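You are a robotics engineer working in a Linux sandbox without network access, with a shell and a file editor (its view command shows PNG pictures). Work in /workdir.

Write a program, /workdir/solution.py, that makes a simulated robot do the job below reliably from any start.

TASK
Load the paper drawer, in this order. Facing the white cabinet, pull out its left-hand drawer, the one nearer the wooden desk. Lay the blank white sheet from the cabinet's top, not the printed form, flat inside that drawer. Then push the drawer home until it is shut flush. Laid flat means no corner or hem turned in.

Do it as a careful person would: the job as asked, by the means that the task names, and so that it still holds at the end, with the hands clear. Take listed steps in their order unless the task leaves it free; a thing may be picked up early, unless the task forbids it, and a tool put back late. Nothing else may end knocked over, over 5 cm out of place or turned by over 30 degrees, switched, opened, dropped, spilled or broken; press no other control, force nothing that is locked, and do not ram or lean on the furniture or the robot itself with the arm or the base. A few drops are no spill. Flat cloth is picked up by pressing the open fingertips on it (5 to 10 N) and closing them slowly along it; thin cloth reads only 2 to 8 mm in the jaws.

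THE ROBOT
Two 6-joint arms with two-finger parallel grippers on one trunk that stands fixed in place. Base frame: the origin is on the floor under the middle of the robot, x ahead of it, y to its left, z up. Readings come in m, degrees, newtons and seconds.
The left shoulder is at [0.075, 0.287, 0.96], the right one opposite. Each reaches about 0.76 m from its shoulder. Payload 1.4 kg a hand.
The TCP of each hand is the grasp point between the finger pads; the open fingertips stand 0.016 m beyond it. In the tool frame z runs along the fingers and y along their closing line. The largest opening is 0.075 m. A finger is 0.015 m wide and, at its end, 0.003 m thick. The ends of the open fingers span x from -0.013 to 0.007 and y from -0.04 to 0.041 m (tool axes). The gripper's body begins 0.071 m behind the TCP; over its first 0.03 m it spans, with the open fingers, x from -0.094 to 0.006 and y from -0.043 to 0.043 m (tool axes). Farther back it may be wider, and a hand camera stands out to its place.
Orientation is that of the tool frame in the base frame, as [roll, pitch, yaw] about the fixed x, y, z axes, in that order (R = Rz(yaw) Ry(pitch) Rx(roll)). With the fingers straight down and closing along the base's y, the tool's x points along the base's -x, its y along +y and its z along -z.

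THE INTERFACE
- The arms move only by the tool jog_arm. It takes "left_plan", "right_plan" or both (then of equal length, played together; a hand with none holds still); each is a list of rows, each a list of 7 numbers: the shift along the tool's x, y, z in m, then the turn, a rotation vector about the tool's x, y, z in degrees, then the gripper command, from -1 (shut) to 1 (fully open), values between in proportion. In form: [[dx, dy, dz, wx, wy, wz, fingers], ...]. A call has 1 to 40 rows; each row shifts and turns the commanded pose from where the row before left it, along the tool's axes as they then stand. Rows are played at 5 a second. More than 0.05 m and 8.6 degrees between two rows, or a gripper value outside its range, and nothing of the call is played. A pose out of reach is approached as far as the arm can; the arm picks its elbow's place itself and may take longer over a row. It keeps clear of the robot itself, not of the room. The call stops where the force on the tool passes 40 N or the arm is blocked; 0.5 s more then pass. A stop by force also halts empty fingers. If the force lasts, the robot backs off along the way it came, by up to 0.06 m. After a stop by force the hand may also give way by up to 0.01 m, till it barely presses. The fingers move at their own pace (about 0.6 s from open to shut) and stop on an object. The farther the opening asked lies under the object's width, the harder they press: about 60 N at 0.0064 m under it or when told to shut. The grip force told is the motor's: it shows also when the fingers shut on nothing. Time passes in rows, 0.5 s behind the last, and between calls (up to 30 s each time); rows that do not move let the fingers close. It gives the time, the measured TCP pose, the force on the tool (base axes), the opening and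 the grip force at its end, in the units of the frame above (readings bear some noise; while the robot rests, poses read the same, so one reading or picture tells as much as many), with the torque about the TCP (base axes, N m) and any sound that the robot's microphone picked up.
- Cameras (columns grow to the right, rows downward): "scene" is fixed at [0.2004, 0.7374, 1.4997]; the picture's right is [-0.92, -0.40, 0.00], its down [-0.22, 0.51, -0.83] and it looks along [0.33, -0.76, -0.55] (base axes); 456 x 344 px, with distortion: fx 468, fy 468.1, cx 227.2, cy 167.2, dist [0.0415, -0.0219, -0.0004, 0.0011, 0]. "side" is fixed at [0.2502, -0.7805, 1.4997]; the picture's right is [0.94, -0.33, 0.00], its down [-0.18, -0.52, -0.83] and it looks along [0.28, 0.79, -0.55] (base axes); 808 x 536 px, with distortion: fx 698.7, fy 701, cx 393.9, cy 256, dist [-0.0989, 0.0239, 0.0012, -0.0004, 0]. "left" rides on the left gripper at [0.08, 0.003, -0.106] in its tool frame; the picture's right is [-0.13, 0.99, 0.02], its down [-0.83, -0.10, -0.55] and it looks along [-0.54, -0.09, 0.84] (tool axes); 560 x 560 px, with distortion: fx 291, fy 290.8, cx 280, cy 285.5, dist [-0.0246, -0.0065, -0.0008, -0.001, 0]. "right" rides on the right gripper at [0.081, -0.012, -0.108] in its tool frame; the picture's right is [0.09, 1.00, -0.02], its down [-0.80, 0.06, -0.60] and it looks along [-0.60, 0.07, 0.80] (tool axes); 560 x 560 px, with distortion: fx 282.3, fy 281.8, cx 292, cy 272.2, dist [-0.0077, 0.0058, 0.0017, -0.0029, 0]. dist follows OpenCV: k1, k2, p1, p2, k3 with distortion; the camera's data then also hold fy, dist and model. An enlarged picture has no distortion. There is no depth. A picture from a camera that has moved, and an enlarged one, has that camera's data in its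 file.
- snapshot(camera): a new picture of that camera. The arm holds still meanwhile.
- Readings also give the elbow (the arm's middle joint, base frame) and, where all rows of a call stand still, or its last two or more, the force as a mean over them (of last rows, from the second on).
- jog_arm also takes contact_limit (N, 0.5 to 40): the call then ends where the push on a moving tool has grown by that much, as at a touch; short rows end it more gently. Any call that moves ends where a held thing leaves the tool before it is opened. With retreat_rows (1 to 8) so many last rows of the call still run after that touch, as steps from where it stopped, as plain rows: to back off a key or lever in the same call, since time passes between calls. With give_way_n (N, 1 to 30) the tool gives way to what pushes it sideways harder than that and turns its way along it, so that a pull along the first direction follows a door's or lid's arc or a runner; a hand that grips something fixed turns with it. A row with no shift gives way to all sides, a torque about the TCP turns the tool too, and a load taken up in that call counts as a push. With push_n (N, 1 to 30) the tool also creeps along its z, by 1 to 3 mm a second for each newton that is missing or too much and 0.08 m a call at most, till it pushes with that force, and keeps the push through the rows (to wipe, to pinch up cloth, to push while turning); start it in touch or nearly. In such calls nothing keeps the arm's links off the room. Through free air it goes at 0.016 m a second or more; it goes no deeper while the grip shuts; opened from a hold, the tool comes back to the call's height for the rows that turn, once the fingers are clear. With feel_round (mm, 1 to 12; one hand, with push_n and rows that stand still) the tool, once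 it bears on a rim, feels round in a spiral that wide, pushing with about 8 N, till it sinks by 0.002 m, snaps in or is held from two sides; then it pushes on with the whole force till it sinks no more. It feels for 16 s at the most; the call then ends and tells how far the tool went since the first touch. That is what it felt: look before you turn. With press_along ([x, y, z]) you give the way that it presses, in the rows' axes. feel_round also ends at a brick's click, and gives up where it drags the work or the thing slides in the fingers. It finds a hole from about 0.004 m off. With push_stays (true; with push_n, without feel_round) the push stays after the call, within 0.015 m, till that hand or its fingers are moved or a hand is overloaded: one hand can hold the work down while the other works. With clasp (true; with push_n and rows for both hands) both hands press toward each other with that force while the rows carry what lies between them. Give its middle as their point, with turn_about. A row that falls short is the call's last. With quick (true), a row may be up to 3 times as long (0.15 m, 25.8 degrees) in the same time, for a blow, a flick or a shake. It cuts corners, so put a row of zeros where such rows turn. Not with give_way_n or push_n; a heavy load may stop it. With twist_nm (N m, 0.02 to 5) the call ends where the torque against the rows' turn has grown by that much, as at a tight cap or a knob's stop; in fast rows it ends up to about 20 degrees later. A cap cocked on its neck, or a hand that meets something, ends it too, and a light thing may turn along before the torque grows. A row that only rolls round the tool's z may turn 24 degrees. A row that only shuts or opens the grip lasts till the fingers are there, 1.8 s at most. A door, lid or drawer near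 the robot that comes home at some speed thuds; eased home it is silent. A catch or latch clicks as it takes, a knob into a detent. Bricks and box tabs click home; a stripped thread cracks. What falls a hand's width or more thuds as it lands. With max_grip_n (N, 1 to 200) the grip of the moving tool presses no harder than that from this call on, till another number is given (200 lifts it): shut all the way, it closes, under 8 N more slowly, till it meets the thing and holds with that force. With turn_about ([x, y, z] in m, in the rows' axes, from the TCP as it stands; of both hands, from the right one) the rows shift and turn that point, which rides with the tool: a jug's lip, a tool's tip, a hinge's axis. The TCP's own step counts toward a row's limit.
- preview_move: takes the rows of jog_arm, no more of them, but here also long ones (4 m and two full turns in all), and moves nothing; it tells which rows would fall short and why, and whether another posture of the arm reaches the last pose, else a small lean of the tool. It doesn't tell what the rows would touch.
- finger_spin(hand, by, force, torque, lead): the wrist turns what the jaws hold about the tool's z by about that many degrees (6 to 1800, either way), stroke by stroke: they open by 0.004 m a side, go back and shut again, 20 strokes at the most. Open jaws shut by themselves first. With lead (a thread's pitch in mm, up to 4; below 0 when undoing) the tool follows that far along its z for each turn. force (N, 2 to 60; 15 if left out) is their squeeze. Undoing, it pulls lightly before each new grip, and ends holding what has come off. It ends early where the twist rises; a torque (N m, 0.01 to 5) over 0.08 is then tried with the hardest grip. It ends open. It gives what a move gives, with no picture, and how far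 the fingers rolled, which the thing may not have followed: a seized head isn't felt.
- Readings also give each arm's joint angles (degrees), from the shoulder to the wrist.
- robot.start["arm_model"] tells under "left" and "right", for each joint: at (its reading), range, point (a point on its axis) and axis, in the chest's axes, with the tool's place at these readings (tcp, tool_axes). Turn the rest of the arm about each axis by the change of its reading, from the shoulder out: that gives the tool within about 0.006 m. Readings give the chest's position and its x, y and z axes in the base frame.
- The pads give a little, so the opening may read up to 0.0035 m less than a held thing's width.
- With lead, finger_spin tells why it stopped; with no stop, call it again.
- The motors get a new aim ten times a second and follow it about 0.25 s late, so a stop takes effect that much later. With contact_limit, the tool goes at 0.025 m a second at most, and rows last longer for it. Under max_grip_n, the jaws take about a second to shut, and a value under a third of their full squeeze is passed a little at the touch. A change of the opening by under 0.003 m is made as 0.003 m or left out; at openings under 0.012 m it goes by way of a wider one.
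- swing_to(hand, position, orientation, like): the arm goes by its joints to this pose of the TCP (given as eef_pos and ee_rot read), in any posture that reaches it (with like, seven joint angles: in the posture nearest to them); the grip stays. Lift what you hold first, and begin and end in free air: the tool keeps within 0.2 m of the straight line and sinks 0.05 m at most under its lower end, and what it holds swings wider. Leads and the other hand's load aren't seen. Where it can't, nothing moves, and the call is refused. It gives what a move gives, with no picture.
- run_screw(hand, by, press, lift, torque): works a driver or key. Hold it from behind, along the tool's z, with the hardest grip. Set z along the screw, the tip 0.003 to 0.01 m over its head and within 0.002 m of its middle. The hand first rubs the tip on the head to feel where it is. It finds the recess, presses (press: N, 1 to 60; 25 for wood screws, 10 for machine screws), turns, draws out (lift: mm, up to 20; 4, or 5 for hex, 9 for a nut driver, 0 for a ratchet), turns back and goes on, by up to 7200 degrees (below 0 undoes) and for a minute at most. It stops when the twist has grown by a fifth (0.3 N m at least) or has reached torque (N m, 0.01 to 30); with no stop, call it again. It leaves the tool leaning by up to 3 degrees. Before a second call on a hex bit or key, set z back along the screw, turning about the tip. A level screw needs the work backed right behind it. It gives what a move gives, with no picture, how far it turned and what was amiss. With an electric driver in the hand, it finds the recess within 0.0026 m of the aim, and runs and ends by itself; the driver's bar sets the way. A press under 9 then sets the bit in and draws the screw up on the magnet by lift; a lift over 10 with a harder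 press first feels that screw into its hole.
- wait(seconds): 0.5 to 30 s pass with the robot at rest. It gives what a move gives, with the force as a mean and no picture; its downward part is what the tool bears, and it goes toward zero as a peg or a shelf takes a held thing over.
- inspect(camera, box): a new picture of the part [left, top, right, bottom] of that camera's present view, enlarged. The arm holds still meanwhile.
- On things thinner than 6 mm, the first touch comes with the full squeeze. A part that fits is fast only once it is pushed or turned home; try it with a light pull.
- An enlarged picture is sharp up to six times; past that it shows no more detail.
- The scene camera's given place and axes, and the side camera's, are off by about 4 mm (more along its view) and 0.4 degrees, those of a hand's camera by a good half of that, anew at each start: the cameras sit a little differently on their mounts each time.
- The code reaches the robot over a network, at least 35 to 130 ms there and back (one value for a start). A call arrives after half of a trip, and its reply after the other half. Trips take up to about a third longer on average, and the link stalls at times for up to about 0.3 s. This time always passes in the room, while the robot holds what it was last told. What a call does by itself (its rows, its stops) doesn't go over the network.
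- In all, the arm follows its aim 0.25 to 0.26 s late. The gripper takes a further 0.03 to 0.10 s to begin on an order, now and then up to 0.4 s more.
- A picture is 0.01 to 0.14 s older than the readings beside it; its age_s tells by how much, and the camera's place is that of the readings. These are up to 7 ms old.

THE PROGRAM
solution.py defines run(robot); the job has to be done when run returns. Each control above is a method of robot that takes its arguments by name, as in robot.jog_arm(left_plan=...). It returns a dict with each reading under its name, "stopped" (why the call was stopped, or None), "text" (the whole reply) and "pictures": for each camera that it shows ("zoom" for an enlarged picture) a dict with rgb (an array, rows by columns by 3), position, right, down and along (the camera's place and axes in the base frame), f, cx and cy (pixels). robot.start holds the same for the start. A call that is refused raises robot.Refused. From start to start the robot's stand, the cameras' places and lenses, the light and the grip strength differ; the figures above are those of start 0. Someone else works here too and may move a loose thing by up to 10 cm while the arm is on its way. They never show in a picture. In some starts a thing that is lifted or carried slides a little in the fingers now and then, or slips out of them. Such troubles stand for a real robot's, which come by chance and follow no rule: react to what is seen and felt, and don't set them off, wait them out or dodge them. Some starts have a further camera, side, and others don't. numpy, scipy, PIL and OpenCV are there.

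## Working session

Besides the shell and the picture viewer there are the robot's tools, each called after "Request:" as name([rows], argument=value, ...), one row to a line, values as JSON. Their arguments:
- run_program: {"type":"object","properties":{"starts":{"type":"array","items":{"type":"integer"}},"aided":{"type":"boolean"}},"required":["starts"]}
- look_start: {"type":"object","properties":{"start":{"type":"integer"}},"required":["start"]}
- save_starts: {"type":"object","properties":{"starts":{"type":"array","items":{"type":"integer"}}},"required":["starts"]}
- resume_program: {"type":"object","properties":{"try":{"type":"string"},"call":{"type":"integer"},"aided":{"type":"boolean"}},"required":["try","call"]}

Start 0 reads:
t: 0.0
left_eef_pos: [0.2593, 0.0889, 1.0175]
left_ee_rot: [179.9, 0.4, 179.8]
left_ft_force: [0.6, 0.1, -0.3]
left_ft_torque: [0.02, 0.0, -0.01]
left_gripper_width: 0.075
left_finger_force: 0.0
left_joint angles: [41.1, 11.3, 0.0, 83.5, 84.9, 90.3, 40.9]
left_elbow: [0.1141, 0.2531, 1.2191]
right_eef_pos: [0.2983, -0.1537, 1.0212]
right_ee_rot: [180.0, 0.6, -179.9]
right_ft_force: [0.6, -0.9, -0.1]
right_ft_torque: [-0.03, 0.02, -0.04]
right_gripper_width: 0.075
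right_finger_force: 0.0
right_joint angles: [27.6, 10.3, 0.0, 83.8, 85.4, 90.3, 27.4]
right_elbow: [0.1199, -0.269, 1.2202]
chest position: [-0.0001, -0.0001, 0.9599]
chest axes: [[1.0, -0.0003, 0.0], [0.0003, 1.0, 0.0], [0.0, 0.0, 1.0]]
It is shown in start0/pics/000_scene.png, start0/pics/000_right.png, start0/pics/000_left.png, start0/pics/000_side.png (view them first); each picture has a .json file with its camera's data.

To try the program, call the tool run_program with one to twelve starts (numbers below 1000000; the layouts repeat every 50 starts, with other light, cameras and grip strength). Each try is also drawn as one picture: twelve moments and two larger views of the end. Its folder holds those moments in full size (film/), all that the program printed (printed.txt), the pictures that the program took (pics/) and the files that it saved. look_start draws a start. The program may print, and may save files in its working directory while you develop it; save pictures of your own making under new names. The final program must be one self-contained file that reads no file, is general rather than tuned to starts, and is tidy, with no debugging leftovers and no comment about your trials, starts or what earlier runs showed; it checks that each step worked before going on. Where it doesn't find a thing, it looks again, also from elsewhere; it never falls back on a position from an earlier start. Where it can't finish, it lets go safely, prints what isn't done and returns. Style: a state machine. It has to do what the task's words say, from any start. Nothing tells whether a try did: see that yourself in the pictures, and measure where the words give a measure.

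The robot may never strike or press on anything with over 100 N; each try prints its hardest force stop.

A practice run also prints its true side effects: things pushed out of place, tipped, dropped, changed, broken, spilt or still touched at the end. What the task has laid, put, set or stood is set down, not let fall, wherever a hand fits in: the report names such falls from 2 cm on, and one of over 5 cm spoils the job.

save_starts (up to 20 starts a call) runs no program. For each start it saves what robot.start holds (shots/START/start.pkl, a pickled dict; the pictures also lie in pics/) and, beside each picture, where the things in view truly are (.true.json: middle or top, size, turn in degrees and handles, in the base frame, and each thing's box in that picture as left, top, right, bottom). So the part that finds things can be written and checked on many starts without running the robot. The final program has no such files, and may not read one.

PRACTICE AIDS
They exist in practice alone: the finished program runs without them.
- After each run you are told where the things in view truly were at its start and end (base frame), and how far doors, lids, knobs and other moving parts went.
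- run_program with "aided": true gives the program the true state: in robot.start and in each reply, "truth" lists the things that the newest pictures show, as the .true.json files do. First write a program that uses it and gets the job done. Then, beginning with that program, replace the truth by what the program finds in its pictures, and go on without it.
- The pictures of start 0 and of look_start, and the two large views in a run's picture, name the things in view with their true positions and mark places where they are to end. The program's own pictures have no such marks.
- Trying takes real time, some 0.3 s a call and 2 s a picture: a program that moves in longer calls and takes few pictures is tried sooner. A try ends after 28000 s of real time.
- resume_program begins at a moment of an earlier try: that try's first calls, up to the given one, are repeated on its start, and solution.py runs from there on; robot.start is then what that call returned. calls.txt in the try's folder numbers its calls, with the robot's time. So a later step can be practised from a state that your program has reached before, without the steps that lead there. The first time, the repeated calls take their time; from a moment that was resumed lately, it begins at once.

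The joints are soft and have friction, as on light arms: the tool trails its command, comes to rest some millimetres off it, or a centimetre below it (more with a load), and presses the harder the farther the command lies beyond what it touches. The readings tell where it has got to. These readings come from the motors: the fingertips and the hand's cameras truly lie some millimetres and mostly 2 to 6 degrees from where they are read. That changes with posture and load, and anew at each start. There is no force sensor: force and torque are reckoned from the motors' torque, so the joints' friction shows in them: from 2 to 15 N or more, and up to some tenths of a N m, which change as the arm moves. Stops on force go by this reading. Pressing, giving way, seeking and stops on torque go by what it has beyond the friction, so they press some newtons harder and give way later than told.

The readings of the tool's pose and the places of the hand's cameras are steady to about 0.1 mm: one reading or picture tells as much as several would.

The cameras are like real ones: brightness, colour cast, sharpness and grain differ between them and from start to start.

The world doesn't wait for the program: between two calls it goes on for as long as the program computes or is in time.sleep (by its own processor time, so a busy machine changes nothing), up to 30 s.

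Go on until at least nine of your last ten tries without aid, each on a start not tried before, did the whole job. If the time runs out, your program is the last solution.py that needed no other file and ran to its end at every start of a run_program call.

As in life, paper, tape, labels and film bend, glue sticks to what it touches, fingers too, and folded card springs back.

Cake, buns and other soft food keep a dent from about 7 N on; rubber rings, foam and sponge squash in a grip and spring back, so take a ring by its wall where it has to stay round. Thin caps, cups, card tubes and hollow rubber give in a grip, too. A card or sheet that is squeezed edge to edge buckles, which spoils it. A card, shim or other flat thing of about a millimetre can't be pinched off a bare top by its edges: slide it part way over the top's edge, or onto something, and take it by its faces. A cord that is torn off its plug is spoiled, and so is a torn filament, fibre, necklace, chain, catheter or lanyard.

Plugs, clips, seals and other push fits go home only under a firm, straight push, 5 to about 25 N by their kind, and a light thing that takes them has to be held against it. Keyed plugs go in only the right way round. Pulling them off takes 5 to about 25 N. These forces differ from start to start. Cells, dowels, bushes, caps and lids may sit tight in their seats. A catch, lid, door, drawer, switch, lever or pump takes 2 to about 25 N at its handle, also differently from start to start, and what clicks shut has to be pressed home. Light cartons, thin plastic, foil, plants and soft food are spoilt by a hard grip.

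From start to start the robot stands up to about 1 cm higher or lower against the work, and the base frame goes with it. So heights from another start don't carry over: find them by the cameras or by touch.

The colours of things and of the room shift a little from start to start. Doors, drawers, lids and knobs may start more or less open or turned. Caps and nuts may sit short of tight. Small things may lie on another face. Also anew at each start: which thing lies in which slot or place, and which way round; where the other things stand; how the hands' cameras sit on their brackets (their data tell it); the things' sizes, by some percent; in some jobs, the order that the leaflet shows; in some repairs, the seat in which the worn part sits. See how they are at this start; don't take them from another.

```bash
cd /workdir; ls -laR . | head -50; cat start0/pics/*.json | head -150; nproc; python3 -c "import cv2, scipy, numpy; print(cv2.__version__, scipy.__version__, numpy.__version__)"
```

```text
.:
total 16
drwxr-xr-x  4 agent agent 4096 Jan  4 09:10 .
drwxr-xr-x 22 root  root  4096 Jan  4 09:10 ..
drwxr-xr-x  2 agent agent 4096 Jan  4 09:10 pics
drwxr-xr-x  3 agent agent 4096 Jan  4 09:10 start0

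./pics:
total 8
drwxr-xr-x 2 agent agent 4096 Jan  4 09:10 .
drwxr-xr-x 4 agent agent 4096 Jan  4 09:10 ..

./start0:
total 12
drwxr-xr-x 3 agent agent 4096 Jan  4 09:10 .
drwxr-xr-x 4 agent agent 4096 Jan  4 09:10 ..
drwxr-xr-x 2 agent agent 4096 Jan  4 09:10 pics

./start0/pics:
total 1396
drwxr-xr-x 2 agent agent   4096 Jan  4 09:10 .
drwxr-xr-x 3 agent agent   4096 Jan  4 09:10 ..
-rw-r--r-- 1 agent agent    279 Jan  1  1970 000_left.json
-rw-r--r-- 1 agent agent 346437 Jan  1  1970 000_left.png
-rw-r--r-- 1 agent agent    274 Jan  1  1970 000_right.json
-rw-r--r-- 1 agent agent 378962 Jan  1  1970 000_right.png
-rw-r--r-- 1 agent agent    278 Jan  1  1970 000_scene.json
-rw-r--r-- 1 agent agent 219659 Jan  1  1970 000_scene.png
-rw-r--r-- 1 agent agent    276 Jan  1  1970 000_side.json
-rw-r--r-- 1 agent agent 452557 Jan  1  1970 000_side.png
{"position": [0.1778, 0.0938, 1.1231], "right": [0.1376, 0.9903, -0.0218], "down": [0.8281, -0.1029, 0.551], "along": [0.5434, -0.0939, -0.8342], "f": 291.0, "cx": 280.0, "cy": 285.5, "fy": 290.8, "dist": [-0.0246, -0.0065, -0.0008, -0.001, 0], "model": "radial", "age_s": 0.047}{"position": [0.2156, -0.1658, 1.1278], "right": [-0.0885, 0.9959, 0.0205], "down": [0.792, 0.0579, 0.6077], "along": [0.604, 0.07, -0.7939], "f": 282.3, "cx": 292.0, "cy": 272.2, "fy": 281.8, "dist": [-0.0077, 0.0058, 0.0017, -0.0029, 0], "model": "radial", "age_s": 0.032}{"position": [0.2004, 0.7374, 1.4997], "right": [-0.9184, -0.3957, 0.0], "down": [-0.2194, 0.5093, -0.8322], "along": [0.3293, -0.7642, -0.5545], "f": 468.0, "cx": 227.2, "cy": 167.2, "fy": 468.1, "dist": [0.0415, -0.0219, -0.0004, 0.0011, 0], "model": "radial", "age_s": 0.035}{"position": [0.2502, -0.7805, 1.4997], "right": [0.944, -0.3299, 0.0], "down": [-0.1815, -0.5194, -0.835], "along":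 [0.2755, 0.7883, -0.5502], "f": 698.7, "cx": 393.9, "cy": 256.0, "fy": 701.0, "dist": [-0.0989, 0.0239, 0.0012, -0.0004, 0], "model": "radial", "age_s": 0.038}2
4.12.0 1.16.1 2.3.5
```

View /workdir/start0/pics/000_scene.png

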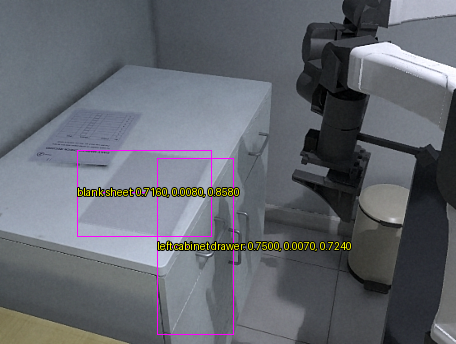

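View /workdir/start0/pics/000_side.png

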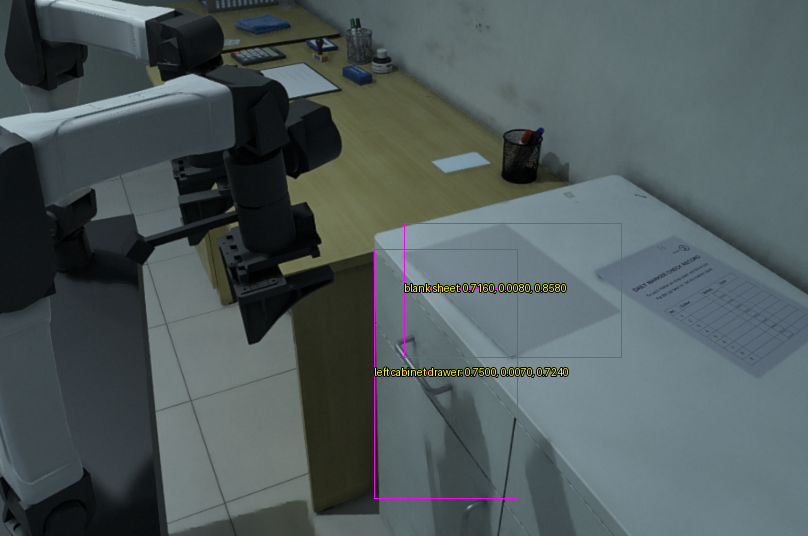

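View /workdir/start0/pics/000_left.png

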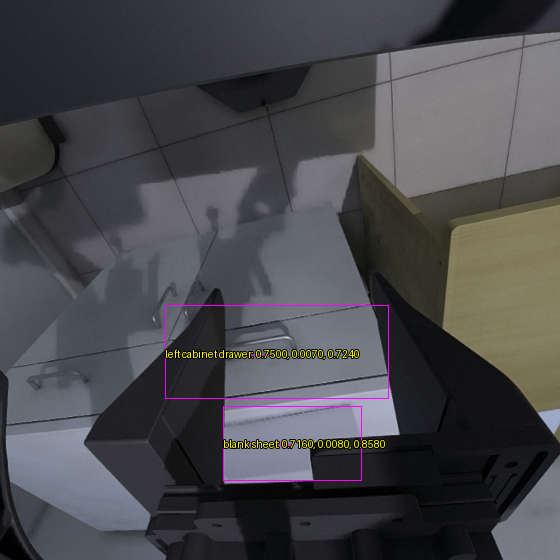

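View /workdir/start0/pics/000_right.png

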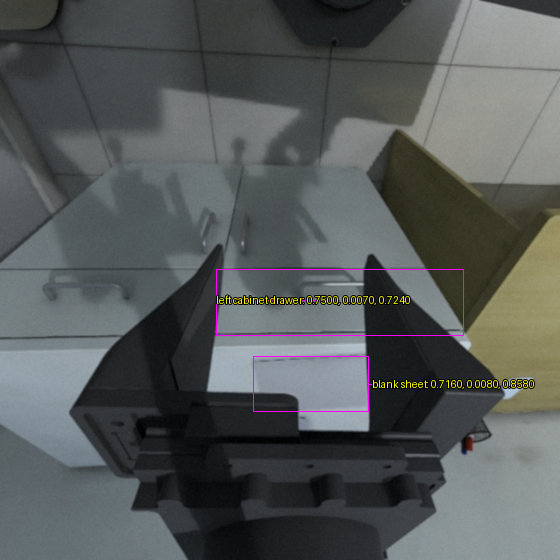

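Request:
save_starts(starts=[0,1,2,3,4,5,6,7,8,9,10,11,12,13,14,15,16,17,18,19])

```text
shots/0: start.pkl, pics/000_scene.true.json, pics/000_right.true.json, pics/000_left.true.json, pics/000_side.true.json
shots/1: start.pkl, pics/000_scene.true.json, pics/000_right.true.json, pics/000_left.true.json, pics/000_side.true.json
shots/2: start.pkl, pics/000_scene.true.json, pics/000_right.true.json, pics/000_left.true.json, pics/000_side.true.json
shots/3: start.pkl, pics/000_scene.true.json, pics/000_right.true.json, pics/000_left.true.json, pics/000_side.true.json
shots/4: start.pkl, pics/000_scene.true.json, pics/000_right.true.json, pics/000_left.true.json, pics/000_side.true.json
shots/5: start.pkl, pics/000_scene.true.json, pics/000_right.true.json, pics/000_left.true.json, pics/000_side.true.json
shots/6: start.pkl, pics/000_scene.true.json, pics/000_right.true.json, pics/000_left.true.json, pics/000_side.true.json
shots/7: start.pkl, pics/000_scene.true.json, pics/000_right.true.json, pics/000_left.true.json, pics/000_side.true.json
shots/8: start.pkl, pics/000_scene.true.json, pics/000_right.true.json, pics/000_left.true.json, pics/000_side.true.json
shots/9: start.pkl, pics/000_scene.true.json, pics/000_right.true.json, pics/000_left.true.json, pics/000_side.true.json
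shots/10: start.pkl, pics/000_scene.true.json, pics/000_right.true.json, pics/000_left.true.json, pics/000_side.true.json
shots/11: start.pkl, pics/000_scene.true.json, pics/000_right.true.json, pics/000_left.true.json, pics/000_side.true.json
shots/12: start.pkl, pics/000_scene.true.json, pics/000_right.true.json, pics/000_left.true.json, pics/000_side.true.json
shots/13: start.pkl, pics/000_scene.true.json, pics/000_right.true.json, pics/000_left.true.json, pics/000_side.true.json
shots/14: start.pkl, pics/000_scene.true.json, pics/000_right.true.json, pics/000_left.true.json, pics/000_side.true.json
shots/15: start.pkl, pics/000_scene.true.json, pics/000_right.true.json, pics/000_left.true.json, pics/000_side.true.json
shots/16: start.pkl, pics/000_scene.true.json, pics/000_right.true.json, pics/000_left.true.json, pics/000_side.true.json
shots/17: start.pkl, pics/000_scene.true.json, pics/000_right.true.json, pics/000_left.true.json, pics/000_side.true.json
shots/18: start.pkl, pics/000_scene.true.json, pics/000_right.true.json, pics/000_left.true.json, pics/000_side.true.json
shots/19: start.pkl, pics/000_scene.true.json, pics/000_right.true.json, pics/000_left.true.json, pics/000_side.true.json
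```

```bash
cd /workdir; ls shots/0 shots/0/pics; cat shots/0/pics/000_scene.true.json; echo; cat shots/0/pics/000_side.true.json; python3 -c "
import pickle,pprint
s=pickle.load(open('shots/0/start.pkl','rb'))
for k,v in s.items():
    if k=='pictures':
        for c,p in v.items(): print(c,{a:(b if a!='rgb' else b.shape) for a,b in p.items()})
    else: print(k,':');pprint.pprint(v,width=200)
"
```

```text
shots/0:
pics
start.pkl

shots/0/pics:
000_left.json
000_left.png
000_left.true.json
000_right.json
000_right.png
000_right.true.json
000_scene.json
000_scene.png
000_scene.true.json
000_side.json
000_side.png
000_side.true.json
{"time_s": 0.0, "things": [{"name": "left cabinet drawer", "centre": [0.75, 0.007, 0.724], "handles": [[0.551, -0.014, 0.745]], "moves": "slides", "axis": [-0.99, -0.11, 0.0], "now": 0.0, "shut_open": [0.0, 0.33], "box": [157, 158, 233, 334]}, {"name": "blank sheet", "centre": [0.716, 0.008, 0.858], "corners": [[0.845, -0.121, 0.857], [0.795, 0.172, 0.857], [0.588, 0.136, 0.861], [0.638, -0.156, 0.861]], "top_z": 0.861, "own_corners": [[0.638, -0.156, 0.861], [0.845, -0.121, 0.857], [0.795, 0.172, 0.857], [0.588, 0.136, 0.861]], "lies_open": 1.0, "box": [77, 150, 211, 236]}]}
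{"time_s": 0.0, "things": [{"name": "left cabinet drawer", "centre": [0.75, 0.007, 0.724], "handles": [[0.551, -0.014, 0.745]], "moves": "slides", "axis": [-0.99, -0.11, 0.0], "now": 0.0, "shut_open": [0.0, 0.33], "box": [374, 249, 517, 498]}, {"name": "blank sheet", "centre": [0.716, 0.008, 0.858], "corners": [[0.845, -0.121, 0.857], [0.795, 0.172, 0.857], [0.588, 0.136, 0.861], [0.638, -0.156, 0.861]], "top_z": 0.861, "own_corners": [[0.638, -0.156, 0.861], [0.845, -0.121, 0.857], [0.795, 0.172, 0.857], [0.588, 0.136, 0.861]], "lies_open": 1.0, "box": [404, 223, 621, 357]}]}stopped :
None
text :
('t: 0.0\n'
 'left_eef_pos: [0.2593, 0.0889, 1.0175]\n'
 'left_ee_rot: [179.9, 0.4, 179.8]\n'
 'left_ft_force: [0.6, 0.1, -0.3]\n'
 'left_ft_torque: [0.02, 0.0, -0.01]\n'
 'left_gripper_width: 0.075\n'
 'left_finger_force: 0.0\n'
 'left_joint angles: [41.1, 11.3, 0.0, 83.5, 84.9, 90.3, 40.9]\n'
 'left_elbow: [0.1141, 0.2531, 1.2191]\n'
 'right_eef_pos: [0.2983, -0.1537, 1.0212]\n'
 'right_ee_rot: [180.0, 0.6, -179.9]\n'
 'right_ft_force: [0.6, -0.9, -0.1]\n'
 'right_ft_torque: [-0.03, 0.02, -0.04]\n'
 'right_gripper_width: 0.075\n'
 'right_finger_force: 0.0\n'
 'right_joint angles: [27.6, 10.3, 0.0, 83.8, 85.4, 90.3, 27.4]\n'
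 'right_elbow: [0.1199, -0.269, 1.2202]\n'
 'chest position: [-0.0001, -0.0001, 0.9599]\n'
 'chest axes: [[1.0, -0.0003, 0.0], [0.0003, 1.0, 0.0], [0.0, 0.0, 1.0]]')
t :
0.0
left_eef_pos :
[0.2593, 0.0889, 1.0175]
left_ee_rot :
[179.9, 0.4, 179.8]
left_ft_force :
[0.6, 0.1, -0.3]
left_ft_torque :
[0.02, 0.0, -0.01]
left_gripper_width :
0.075
left_finger_force :
0.0
left_joint angles :
[41.1, 11.3, 0.0, 83.5, 84.9, 90.3, 40.9]
left_elbow :
[0.1141, 0.2531, 1.2191]
right_eef_pos :
[0.2983, -0.1537, 1.0212]
right_ee_rot :
[180.0, 0.6, -179.9]
right_ft_force :
[0.6, -0.9, -0.1]
right_ft_torque :
[-0.03, 0.02, -0.04]
right_gripper_width :
0.075
right_finger_force :
0.0
right_joint angles :
[27.6, 10.3, 0.0, 83.8, 85.4, 90.3, 27.4]
right_elbow :
[0.1199, -0.269, 1.2202]
chest position :
[-0.0001, -0.0001, 0.9599]
chest axes :
[[1.0, -0.0003, 0.0], [0.0003, 1.0, 0.0], [0.0, 0.0, 1.0]]
scene {'position': array([0.2004, 0.7374, 1.4997]), 'right': array([-0.9184, -0.3957,  0.    ]), 'down': array([-0.2194,  0.5093, -0.8322]), 'along': array([ 0.3293, -0.7642, -0.5545]), 'f': 468.0, 'cx': 227.2, 'cy': 167.2, 'fy': 468.1, 'dist': array([ 0.0415, -0.0219, -0.0004,  0.0011,  0.    ]), 'model': 'radial', 'age_s': 0.035, 'rgb': (344, 456, 3)}
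right {'position': array([ 0.2156, -0.1658,  1.1278]), 'right': array([-0.0885,  0.9959,  0.0205]), 'down': array([0.792 , 0.0579, 0.6077]), 'along': array([ 0.604 ,  0.07  , -0.7939]), 'f': 282.3, 'cx': 292.0, 'cy': 272.2, 'fy': 281.8, 'dist': array([-0.0077,  0.0058,  0.0017, -0.0029,  0.    ]), 'model': 'radial', 'age_s': 0.032, 'rgb': (560, 560, 3)}
left {'position': array([0.1778, 0.0938, 1.1231]), 'right': array([ 0.1376,  0.9903, -0.0218]), 'down': array([ 0.8281, -0.1029,  0.551 ]), 'along': array([ 0.5434, -0.0939, -0.8342]), 'f': 291.0, 'cx': 280.0, 'cy': 285.5, 'fy': 290.8, 'dist': array([-0.0246, -0.0065, -0.0008, -0.001 ,  0.    ]), 'model': 'radial', 'age_s': 0.047, 'rgb': (560, 560, 3)}
side {'position': array([ 0.2502, -0.7805,  1.4997]), 'right': array([ 0.944 , -0.3299,  0.    ]), 'down': array([-0.1815, -0.5194, -0.835 ]), 'along': array([ 0.2755,  0.7883, -0.5502]), 'f': 698.7, 'cx': 393.9, 'cy': 256.0, 'fy': 701.0, 'dist': array([-0.0989,  0.0239,  0.0012, -0.0004,  0.    ]), 'model': 'radial', 'age_s': 0.038, 'rgb': (536, 808, 3)}
arm_model :
{'left': {'at': [41.13, 11.31, 0.0, 83.5, 84.91, 90.33, 40.93],
          'axis': [[0.0, 0.0, -1.0], [0.6578, 0.7532, 0.0], [0.0, 0.0, 0.0], [0.6578, 0.7532, 0.0], [0.6578, 0.7532, 0.0], [0.7532, -0.6578, 0.005], [-0.0075, -0.001, 1.0]],
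          'point': [[0.06, 0.3, -0.0409], [0.075, 0.2868, 0.0], [0.075, 0.2868, 0.0], [0.114, 0.2528, 0.2589], [0.3017, 0.0889, 0.2981], [0.3318, 0.0626, 0.2243], [0.3023, 0.0887, 0.1888]],
          'range': [[-148.0, 173.0], [-88.0, 118.0], [0.0, 0.0], [2.0, 175.0], [-88.0, 88.0], [2.0, 178.0], [-118.0, 118.0]],
          'slides': [False, False, False, False, False, False, False],
          'tcp': [0.2593, 0.089, 0.0575],
          'tool_axes': [[-1.0, 0.0036, -0.0075], [0.0036, 1.0, 0.001], [0.0075, 0.001, -1.0]]},
 'right': {'at': [27.57, 10.34, 0.0, 83.8, 85.36, 90.28, 27.44],
           'axis': [[0.0, 0.0, 1.0], [-0.4629, 0.8864, 0.0], [0.0, 0.0, 0.0], [-0.4629, 0.8864, 0.0], [-0.4629, 0.8864, 0.0], [-0.8864, -0.4628, -0.0087], [0.01, -0.0004, -1.0]],
           'point': [[0.06, -0.3, -0.0409], [0.0777, -0.2907, 0.0], [0.0777, -0.2907, 0.0], [0.1197, -0.2688, 0.2597], [0.3402, -0.1537, 0.3019], [0.3758, -0.1351, 0.2282], [0.3411, -0.1534, 0.1926]],
           'range': [[-148.0, 173.0], [-88.0, 118.0], [0.0, 0.0], [2.0, 175.0], [-88.0, 88.0], [2.0, 178.0], [-118.0, 118.0]],
           'slides': [False, False, False, False, False, False, False],
           'tcp': [0.2984, -0.1536, 0.0611],
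           'tool_axes': [[-0.9999, -0.0023, -0.01], [-0.0023, 1.0, -0.0004], [0.01, -0.0004, -1.0]]}}
```

Request:
save_starts(starts=[20,21,22,23,24,25,26,27,28,29,30,31,32,33,34,35,36,37,38,39])

```text
shots/20: start.pkl, pics/000_scene.true.json, pics/000_right.true.json, pics/000_left.true.json, pics/000_side.true.json
shots/21: start.pkl, pics/000_scene.true.json, pics/000_right.true.json, pics/000_left.true.json, pics/000_side.true.json
shots/22: start.pkl, pics/000_scene.true.json, pics/000_right.true.json, pics/000_left.true.json, pics/000_side.true.json
shots/23: start.pkl, pics/000_scene.true.json, pics/000_right.true.json, pics/000_left.true.json, pics/000_side.true.json
shots/24: start.pkl, pics/000_scene.true.json, pics/000_right.true.json, pics/000_left.true.json, pics/000_side.true.json
shots/25: start.pkl, pics/000_scene.true.json, pics/000_right.true.json, pics/000_left.true.json, pics/000_side.true.json
shots/26: start.pkl, pics/000_scene.true.json, pics/000_right.true.json, pics/000_left.true.json, pics/000_side.true.json
shots/27: start.pkl, pics/000_scene.true.json, pics/000_right.true.json, pics/000_left.true.json, pics/000_side.true.json
shots/28: start.pkl, pics/000_scene.true.json, pics/000_right.true.json, pics/000_left.true.json, pics/000_side.true.json
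shots/29: start.pkl, pics/000_scene.true.json, pics/000_right.true.json, pics/000_left.true.json, pics/000_side.true.json
shots/30: start.pkl, pics/000_scene.true.json, pics/000_right.true.json, pics/000_left.true.json, pics/000_side.true.json
shots/31: start.pkl, pics/000_scene.true.json, pics/000_right.true.json, pics/000_left.true.json, pics/000_side.true.json
shots/32: start.pkl, pics/000_scene.true.json, pics/000_right.true.json, pics/000_left.true.json, pics/000_side.true.json
shots/33: start.pkl, pics/000_scene.true.json, pics/000_right.true.json, pics/000_left.true.json, pics/000_side.true.json
shots/34: start.pkl, pics/000_scene.true.json, pics/000_right.true.json, pics/000_left.true.json, pics/000_side.true.json
shots/35: start.pkl, pics/000_scene.true.json, pics/000_right.true.json, pics/000_left.true.json, pics/000_side.true.json
shots/36: start.pkl, pics/000_scene.true.json, pics/000_right.true.json, pics/000_left.true.json, pics/000_side.true.json
shots/37: start.pkl, pics/000_scene.true.json, pics/000_right.true.json, pics/000_left.true.json, pics/000_side.true.json
shots/38: start.pkl, pics/000_scene.true.json, pics/000_right.true.json, pics/000_left.true.json, pics/000_side.true.json
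shots/39: start.pkl, pics/000_scene.true.json, pics/000_right.true.json, pics/000_left.true.json, pics/000_side.true.json
```

```bash
cd /workdir; mkdir -p dev; cat > dev/summ.py <<'E'
import json,pickle,numpy as np,glob,os
for s in sorted(int(x) for x in os.listdir('shots')):
    st=pickle.load(open(f'shots/{s}/start.pkl','rb'))
    th={}
    for f in glob.glob(f'shots/{s}/pics/*.true.json'):
        for t in json.load(open(f))['things']: th[t['name']]=t
    d=th['left cabinet drawer'];p=th['blank sheet']
    ax=np.array(d['axis']);h=np.array(d['handles'][0]);c=np.array(d['centre'])
    u=(c-h);u[2]=0;u/=np.linalg.norm(u);v=np.array([-u[1],u[0],0])
    C=np.array(p['own_corners']);rel=C-h
    e=C[1]-C[0]
    print(s,'side' if 'side' in st['pictures'] else '    ','h',h,'yaw %.1f'%np.degrees(np.arctan2(u[1],u[0])),'now',d['now'],d['shut_open'],'sheet u',np.round(rel@u,3),'v',np.round(rel@v,3),'z',np.round(rel[:,2],3),'rel yaw %.1f'%np.degrees(np.arctan2(e@v,e@u)),'%.3f %.3f'%(np.linalg.norm(C[1]-C[0]),np.linalg.norm(C[2]-C[1])),len(th), st['pictures']['scene']['position'],st['pictures']['scene']['rgb'].shape)
E
python3 dev/summ.py
```

```text
0 side h [ 0.551 -0.014  0.745] yaw 6.0 now 0.0 [0.0, 0.33] sheet u [0.072 0.281 0.262 0.053] v [-0.15  -0.137  0.159  0.145] z [0.116 0.112 0.112 0.116] rel yaw 3.6 0.210 0.297 2 [0.2004 0.7374 1.4997] (344, 456, 3)
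1 side h [ 0.543 -0.025  0.737] yaw -2.9 now 0.0 [0.0, 0.33] sheet u [0.072 0.281 0.262 0.053] v [-0.151 -0.137  0.159  0.146] z [0.116 0.112 0.112 0.116] rel yaw 3.7 0.210 0.297 2 [0.312  0.6694 1.6063] (344, 456, 3)
2 side h [0.516 0.021 0.744] yaw 2.3 now 0.0 [0.0, 0.33] sheet u [0.072 0.282 0.263 0.054] v [-0.151 -0.137  0.159  0.146] z [0.116 0.112 0.112 0.116] rel yaw 3.7 0.210 0.297 2 [0.5338 0.6372 1.7131] (344, 456, 3)
3 side h [ 0.524 -0.018  0.75 ] yaw -5.4 now 0.0 [0.0, 0.33] sheet u [0.072 0.281 0.262 0.053] v [-0.151 -0.138  0.159  0.146] z [0.116 0.112 0.112 0.116] rel yaw 3.5 0.210 0.297 2 [0.5496 0.6461 1.6797] (344, 456, 3)
4 side h [ 0.543 -0.029  0.747] yaw -5.1 now 0.0 [0.0, 0.33] sheet u [0.071 0.281 0.263 0.053] v [-0.151 -0.138  0.158  0.145] z [0.115 0.112 0.112 0.116] rel yaw 3.5 0.210 0.297 2 [0.4229 0.5495 1.7378] (344, 456, 3)
5 side h [0.518 0.021 0.737] yaw 6.9 now 0.0 [0.0, 0.33] sheet u [0.071 0.281 0.262 0.053] v [-0.151 -0.138  0.159  0.146] z [0.116 0.112 0.112 0.116] rel yaw 3.6 0.210 0.297 2 [ 0.5074 -0.5631  1.7312] (344, 456, 3)
6 side h [0.608 0.024 0.746] yaw 4.0 now 0.0 [0.0, 0.33] sheet u [0.072 0.281 0.262 0.053] v [-0.15  -0.137  0.159  0.146] z [0.116 0.112 0.112 0.116] rel yaw 3.7 0.210 0.297 2 [ 0.5606 -0.6582  1.6594] (344, 456, 3)
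7 side h [0.506 0.05  0.751] yaw 6.8 now 0.0 [0.0, 0.33] sheet u [0.073 0.282 0.263 0.053] v [-0.151 -0.138  0.159  0.146] z [0.116 0.112 0.112 0.116] rel yaw 3.6 0.210 0.297 2 [0.1725 0.5832 1.7143] (344, 456, 3)
8 side h [ 0.573 -0.11   0.739] yaw -39.6 now 0.0 [0.0, 0.33] sheet u [0.072 0.281 0.263 0.053] v [-0.151 -0.138  0.159  0.146] z [0.116 0.113 0.113 0.116] rel yaw 3.7 0.210 0.297 3 [0.3691 0.4947 1.5322] (344, 456, 3)
9 side h [ 0.611 -0.114  0.751] yaw -41.8 now 0.0 [0.0, 0.33] sheet u [0.072 0.281 0.264 0.054] v [-0.151 -0.139  0.158  0.145] z [0.116 0.113 0.113 0.116] rel yaw 3.4 0.209 0.298 3 [0.8682 0.3751 1.5509] (344, 456, 3)
10 side h [0.518 0.035 0.735] yaw 3.4 now 0.0 [0.0, 0.33] sheet u [0.072 0.281 0.263 0.054] v [-0.152 -0.138  0.159  0.145] z [0.115 0.112 0.112 0.116] rel yaw 3.7 0.210 0.297 2 [0.245  1.0813 1.7293] (344, 456, 3)
11 side h [0.527 0.    0.743] yaw 5.7 now 0.0 [0.0, 0.33] sheet u [0.071 0.281 0.262 0.053] v [-0.151 -0.138  0.159  0.145] z [0.116 0.113 0.113 0.116] rel yaw 3.6 0.210 0.297 2 [ 0.0842 -0.5337  1.6531] (344, 456, 3)
12 side h [ 0.542 -0.032  0.742] yaw 4.6 now 0.0 [0.0, 0.33] sheet u [0.072 0.281 0.262 0.053] v [-0.151 -0.138  0.159  0.145] z [0.116 0.112 0.112 0.116] rel yaw 3.7 0.209 0.297 2 [0.1191 0.6819 1.4985] (344, 456, 3)
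13 side h [ 0.513 -0.008  0.736] yaw 0.0 now 0.0 [0.0, 0.33] sheet u [0.071 0.281 0.262 0.053] v [-0.151 -0.138  0.158  0.145] z [0.116 0.113 0.113 0.116] rel yaw 3.5 0.210 0.297 2 [0.2789 0.8472 1.3906] (344, 456, 3)
14 side h [0.514 0.009 0.753] yaw 6.0 now 0.0 [0.0, 0.33] sheet u [0.072 0.281 0.262 0.053] v [-0.15  -0.137  0.159  0.146] z [0.116 0.113 0.113 0.116] rel yaw 3.6 0.210 0.297 2 [ 0.2081 -0.7717  1.4895] (344, 456, 3)
15 side h [ 0.543 -0.011  0.747] yaw -3.4 now 0.0 [0.0, 0.33] sheet u [0.071 0.281 0.262 0.052] v [-0.151 -0.137  0.159  0.145] z [0.115 0.112 0.112 0.115] rel yaw 3.7 0.210 0.297 2 [ 0.3446 -0.6577  1.6678] (344, 456, 3)
16 side h [ 0.589 -0.102  0.747] yaw -38.1 now 0.0 [0.0, 0.33] sheet u [0.072 0.281 0.263 0.053] v [-0.151 -0.138  0.158  0.146] z [0.116 0.113 0.113 0.116] rel yaw 3.6 0.210 0.297 2 [0.401  0.6603 1.4739] (344, 456, 3)
17 side h [ 0.499 -0.005  0.736] yaw 0.9 now 0.0 [0.0, 0.33] sheet u [0.072 0.281 0.262 0.052] v [-0.151 -0.137  0.159  0.145] z [0.115 0.112 0.112 0.116] rel yaw 3.8 0.210 0.297 2 [0.2069 0.7151 1.5531] (344, 456, 3)
18 side h [0.518 0.041 0.741] yaw -4.0 now 0.0 [0.0, 0.33] sheet u [0.073 0.281 0.263 0.053] v [-0.151 -0.138  0.159  0.145] z [0.116 0.113 0.113 0.116] rel yaw 3.7 0.209 0.297 2 [0.2899 0.682  1.6503] (344, 456, 3)
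19 side h [0.518 0.001 0.735] yaw 3.1 now 0.0 [0.0, 0.33] sheet u [0.071 0.28  0.262 0.053] v [-0.151 -0.139  0.158  0.145] z [0.116 0.113 0.113 0.116] rel yaw 3.4 0.209 0.297 2 [0.1982 0.7561 1.4974] (344, 456, 3)
20 side h [0.541 0.027 0.742] yaw 0.3 now 0.0 [0.0, 0.33] sheet u [0.072 0.281 0.263 0.053] v [-0.151 -0.137  0.159  0.145] z [0.116 0.112 0.112 0.116] rel yaw 3.8 0.210 0.297 2 [0.4147 0.7174 1.6384] (344, 456, 3)
21 side h [0.511 0.005 0.752] yaw -6.3 now 0.0 [0.0, 0.33] sheet u [0.072 0.282 0.262 0.053] v [-0.151 -0.137  0.159  0.146] z [0.116 0.113 0.113 0.116] rel yaw 3.8 0.210 0.296 2 [0.0513 0.9276 1.8092] (344, 456, 3)
22 side h [0.522 0.034 0.753] yaw 2.0 now 0.0 [0.0, 0.33] sheet u [0.071 0.28  0.263 0.053] v [-0.151 -0.138  0.158  0.145] z [0.116 0.113 0.113 0.116] rel yaw 3.5 0.210 0.296 2 [0.2679 0.7603 1.5796] (344, 456, 3)
23 side h [ 0.524 -0.053  0.748] yaw 0.3 now 0.0 [0.0, 0.33] sheet u [0.071 0.281 0.263 0.053] v [-0.151 -0.138  0.159  0.145] z [0.116 0.112 0.112 0.116] rel yaw 3.5 0.211 0.298 2 [0.0191 1.0067 1.6088] (344, 456, 3)
24 side h [0.546 0.022 0.741] yaw 0.6 now 0.0 [0.0, 0.33] sheet u [0.072 0.281 0.263 0.053] v [-0.151 -0.138  0.158  0.145] z [0.116 0.112 0.112 0.116] rel yaw 3.5 0.210 0.297 2 [0.1745 0.7316 1.5304] (344, 456, 3)
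25 side h [ 0.537 -0.007  0.749] yaw -1.7 now 0.0 [0.0, 0.33] sheet u [0.072 0.28  0.262 0.053] v [-0.151 -0.138  0.159  0.146] z [0.116 0.112 0.112 0.116] rel yaw 3.6 0.209 0.297 2 [ 0.5774 -0.781   1.563 ] (344, 456, 3)
26 side h [0.533 0.034 0.737] yaw 3.4 now 0.0 [0.0, 0.33] sheet u [0.072 0.281 0.263 0.054] v [-0.151 -0.138  0.159  0.145] z [0.115 0.112 0.112 0.116] rel yaw 3.4 0.210 0.297 2 [-0.0566  0.7998  1.8684] (344, 456, 3)
27 side h [0.522 0.003 0.749] yaw 6.3 now 0.0 [0.0, 0.33] sheet u [0.071 0.28  0.262 0.053] v [-0.151 -0.139  0.158  0.145] z [0.116 0.113 0.113 0.116] rel yaw 3.3 0.210 0.297 2 [ 0.0583 -0.5497  1.6322] (344, 456, 3)
28 side h [ 0.545 -0.05   0.736] yaw 3.7 now 0.0 [0.0, 0.33] sheet u [0.071 0.281 0.263 0.054] v [-0.151 -0.138  0.158  0.146] z [0.116 0.112 0.112 0.116] rel yaw 3.4 0.210 0.297 2 [ 0.1197 -0.7735  1.9774] (344, 456, 3)
29 side h [0.517 0.006 0.747] yaw 1.1 now 0.0 [0.0, 0.33] sheet u [0.071 0.28  0.262 0.053] v [-0.151 -0.138  0.159  0.145] z [0.116 0.112 0.112 0.116] rel yaw 3.8 0.210 0.297 2 [-0.018   0.6311  1.51  ] (344, 456, 3)
30 side h [0.507 0.015 0.74 ] yaw 6.6 now 0.0 [0.0, 0.33] sheet u [0.072 0.282 0.263 0.054] v [-0.151 -0.138  0.158  0.145] z [0.116 0.112 0.112 0.116] rel yaw 3.6 0.210 0.297 2 [0.3219 0.8187 1.4902] (344, 456, 3)
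31 side h [ 0.541 -0.01   0.742] yaw -3.7 now 0.0 [0.0, 0.33] sheet u [0.073 0.282 0.262 0.053] v [-0.151 -0.137  0.159  0.146] z [0.116 0.112 0.112 0.116] rel yaw 3.7 0.210 0.297 2 [-0.0067 -0.7036  1.407 ] (344, 456, 3)
32 side h [ 0.587 -0.13   0.74 ] yaw -38.5 now 0.0 [0.0, 0.33] sheet u [0.073 0.282 0.262 0.053] v [-0.151 -0.137  0.159  0.146] z [0.116 0.112 0.112 0.116] rel yaw 3.6 0.210 0.297 3 [0.9719 0.3758 1.4476] (344, 456, 3)
33 side h [ 0.515 -0.013  0.734] yaw 0.3 now 0.0 [0.0, 0.33] sheet u [0.071 0.28  0.263 0.054] v [-0.151 -0.138  0.158  0.146] z [0.116 0.113 0.113 0.116] rel yaw 3.5 0.209 0.297 2 [0.1668 0.4644 1.7282] (344, 456, 3)
34 side h [0.52  0.007 0.747] yaw -5.1 now 0.0 [0.0, 0.33] sheet u [0.072 0.282 0.263 0.053] v [-0.151 -0.138  0.158  0.145] z [0.116 0.112 0.112 0.116] rel yaw 3.5 0.210 0.297 2 [0.1662 0.7804 1.463 ] (344, 456, 3)
35 side h [ 0.515 -0.005  0.744] yaw 2.6 now 0.0 [0.0, 0.33] sheet u [0.072 0.282 0.262 0.054] v [-0.151 -0.138  0.159  0.146] z [0.116 0.112 0.112 0.116] rel yaw 3.7 0.210 0.298 2 [ 0.4744 -0.7281  1.6174] (344, 456, 3)
36 side h [0.533 0.047 0.74 ] yaw 0.3 now 0.0 [0.0, 0.33] sheet u [0.071 0.281 0.263 0.053] v [-0.15  -0.137  0.159  0.146] z [0.116 0.113 0.113 0.116] rel yaw 3.5 0.210 0.297 2 [ 0.152  -0.6041  1.5855] (344, 456, 3)
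37 side h [ 0.515 -0.01   0.746] yaw -6.9 now 0.0 [0.0, 0.33] sheet u [0.072 0.281 0.263 0.053] v [-0.152 -0.138  0.159  0.145] z [0.116 0.113 0.113 0.116] rel yaw 3.6 0.209 0.298 2 [0.1017 0.7782 1.9475] (344, 456, 3)
38 side h [0.538 0.04  0.739] yaw 2.3 now 0.0 [0.0, 0.33] sheet u [0.072 0.282 0.263 0.053] v [-0.151 -0.137  0.159  0.145] z [0.116 0.113 0.113 0.116] rel yaw 3.7 0.210 0.297 2 [-0.0521  1.0203  1.6487] (344, 456, 3)
39 side h [ 0.53  -0.052  0.736] yaw 0.0 now 0.0 [0.0, 0.33] sheet u [0.071 0.281 0.262 0.053] v [-0.151 -0.138  0.158  0.146] z [0.116 0.113 0.113 0.116] rel yaw 3.5 0.210 0.297 2 [-0.0083  0.6446  1.4109] (344, 456, 3)
```

```bash
cd /workdir; cat shots/8/pics/000_scene.true.json; echo; cat shots/8/pics/000_side.true.json; echo; cat shots/8/pics/000_right.true.json; cat > dev/mont.py <<'E'
import sys,cv2,numpy as np
def mont(files,out,cols,w):
    ims=[]
    for f in files:
        im=cv2.imread(f); h=int(im.shape[0]*w/im.shape[1]); im=cv2.resize(im,(w,h),interpolation=cv2.INTER_AREA if w<im.shape[1] else cv2.INTER_CUBIC)
        cv2.putText(im,f[-34:],(3,14),0,0.45,(0,255,255),1); ims.append(im)
    H=max(i.shape[0] for i in ims)
    ims=[np.pad(i,((0,H-i.shape[0]),(0,0),(0,0))) for i in ims]
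    while len(ims)%cols: ims.append(np.zeros_like(ims[0]))
    cv2.imwrite(out,np.vstack([np.hstack(ims[i:i+cols]) for i in range(0,len(ims),cols)]))
if __name__=='__main__':
    mont(sys.argv[4:],sys.argv[1],int(sys.argv[2]),int(sys.argv[3]))
E
python3 dev/mont.py dev/m1.png 4 456 $(for i in 1 2 3 5 6 7 8 9 10 11 13 16 21 28 31 32; do echo shots/$i/pics/000_scene.png; done)
python3 dev/mont.py dev/m2.png 3 600 $(for i in 1 2 5 8 9 10 16 28 32; do echo shots/$i/pics/000_side.png; done)
```

```text
{"time_s": 0.0, "things": [{"name": "left cabinet drawer", "centre": [0.728, -0.238, 0.718], "handles": [[0.573, -0.11, 0.739]], "moves": "slides", "axis": [-0.77, 0.64, 0.0], "now": 0.0, "shut_open": [0.0, 0.33], "box": [39, 154, 222, 316]}, {"name": "blank sheet", "centre": [0.704, -0.213, 0.852], "corners": [[0.702, -0.395, 0.852], [0.877, -0.155, 0.852], [0.707, -0.031, 0.855], [0.532, -0.272, 0.855]], "top_z": 0.855, "own_corners": [[0.532, -0.272, 0.855], [0.702, -0.395, 0.852], [0.877, -0.155, 0.852], [0.707, -0.031, 0.855]], "lies_open": 1.0, "box": [13, 113, 186, 228]}, {"name": "right cabinet drawer", "centre": [0.441, -0.585, 0.718], "handles": [[0.286, -0.457, 0.739]], "moves": "slides", "axis": [-0.77, 0.64, 0.0], "now": 0.0, "shut_open": [0.0, 0.33], "box": [221, 137, 279, 203]}]}
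{"time_s": 0.0, "things": [{"name": "left cabinet drawer", "centre": [0.728, -0.238, 0.718], "handles": [[0.573, -0.11, 0.739]], "moves": "slides", "axis": [-0.77, 0.64, 0.0], "now": 0.0, "shut_open": [0.0, 0.33], "box": [297, 231, 383, 406]}, {"name": "blank sheet", "centre": [0.704, -0.213, 0.852], "corners": [[0.702, -0.395, 0.852], [0.877, -0.155, 0.852], [0.707, -0.031, 0.855], [0.532, -0.272, 0.855]], "top_z": 0.855, "own_corners": [[0.532, -0.272, 0.855], [0.702, -0.395, 0.852], [0.877, -0.155, 0.852], [0.707, -0.031, 0.855]], "lies_open": 1.0, "box": [226, 222, 355, 329]}, {"name": "right cabinet drawer", "centre": [0.441, -0.585, 0.718], "handles": [[0.286, -0.457, 0.739]], "moves": "slides", "axis": [-0.77, 0.64, 0.0], "now": 0.0, "shut_open": [0.0, 0.33], "box": [381, 130, 438, 271]}]}
{"time_s": 0.0, "things": [{"name": "left cabinet drawer", "centre": [0.728, -0.238, 0.718], "handles": [[0.573, -0.11, 0.739]], "moves": "slides", "axis": [-0.77, 0.64, 0.0], "now": 0.0, "shut_open": [0.0, 0.33], "box": [437, 347, 506, 448]}, {"name": "blank sheet", "centre": [0.704, -0.213, 0.852], "corners": [[0.702, -0.395, 0.852], [0.877, -0.155, 0.852], [0.707, -0.031, 0.855], [0.532, -0.272, 0.855]], "top_z": 0.855, "own_corners": [[0.532, -0.272, 0.855], [0.702, -0.395, 0.852], [0.877, -0.155, 0.852], [0.707, -0.031, 0.855]], "lies_open": 1.0, "box": [314, 416, 493, 473]}, {"name": "right cabinet drawer", "centre": [0.441, -0.585, 0.718], "handles": [[0.286, -0.457, 0.739]], "moves": "slides", "axis": [-0.77, 0.64, 0.0], "now": 0.0, "shut_open": [0.0, 0.33], "box": [128, 109, 356, 312]}]}
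```

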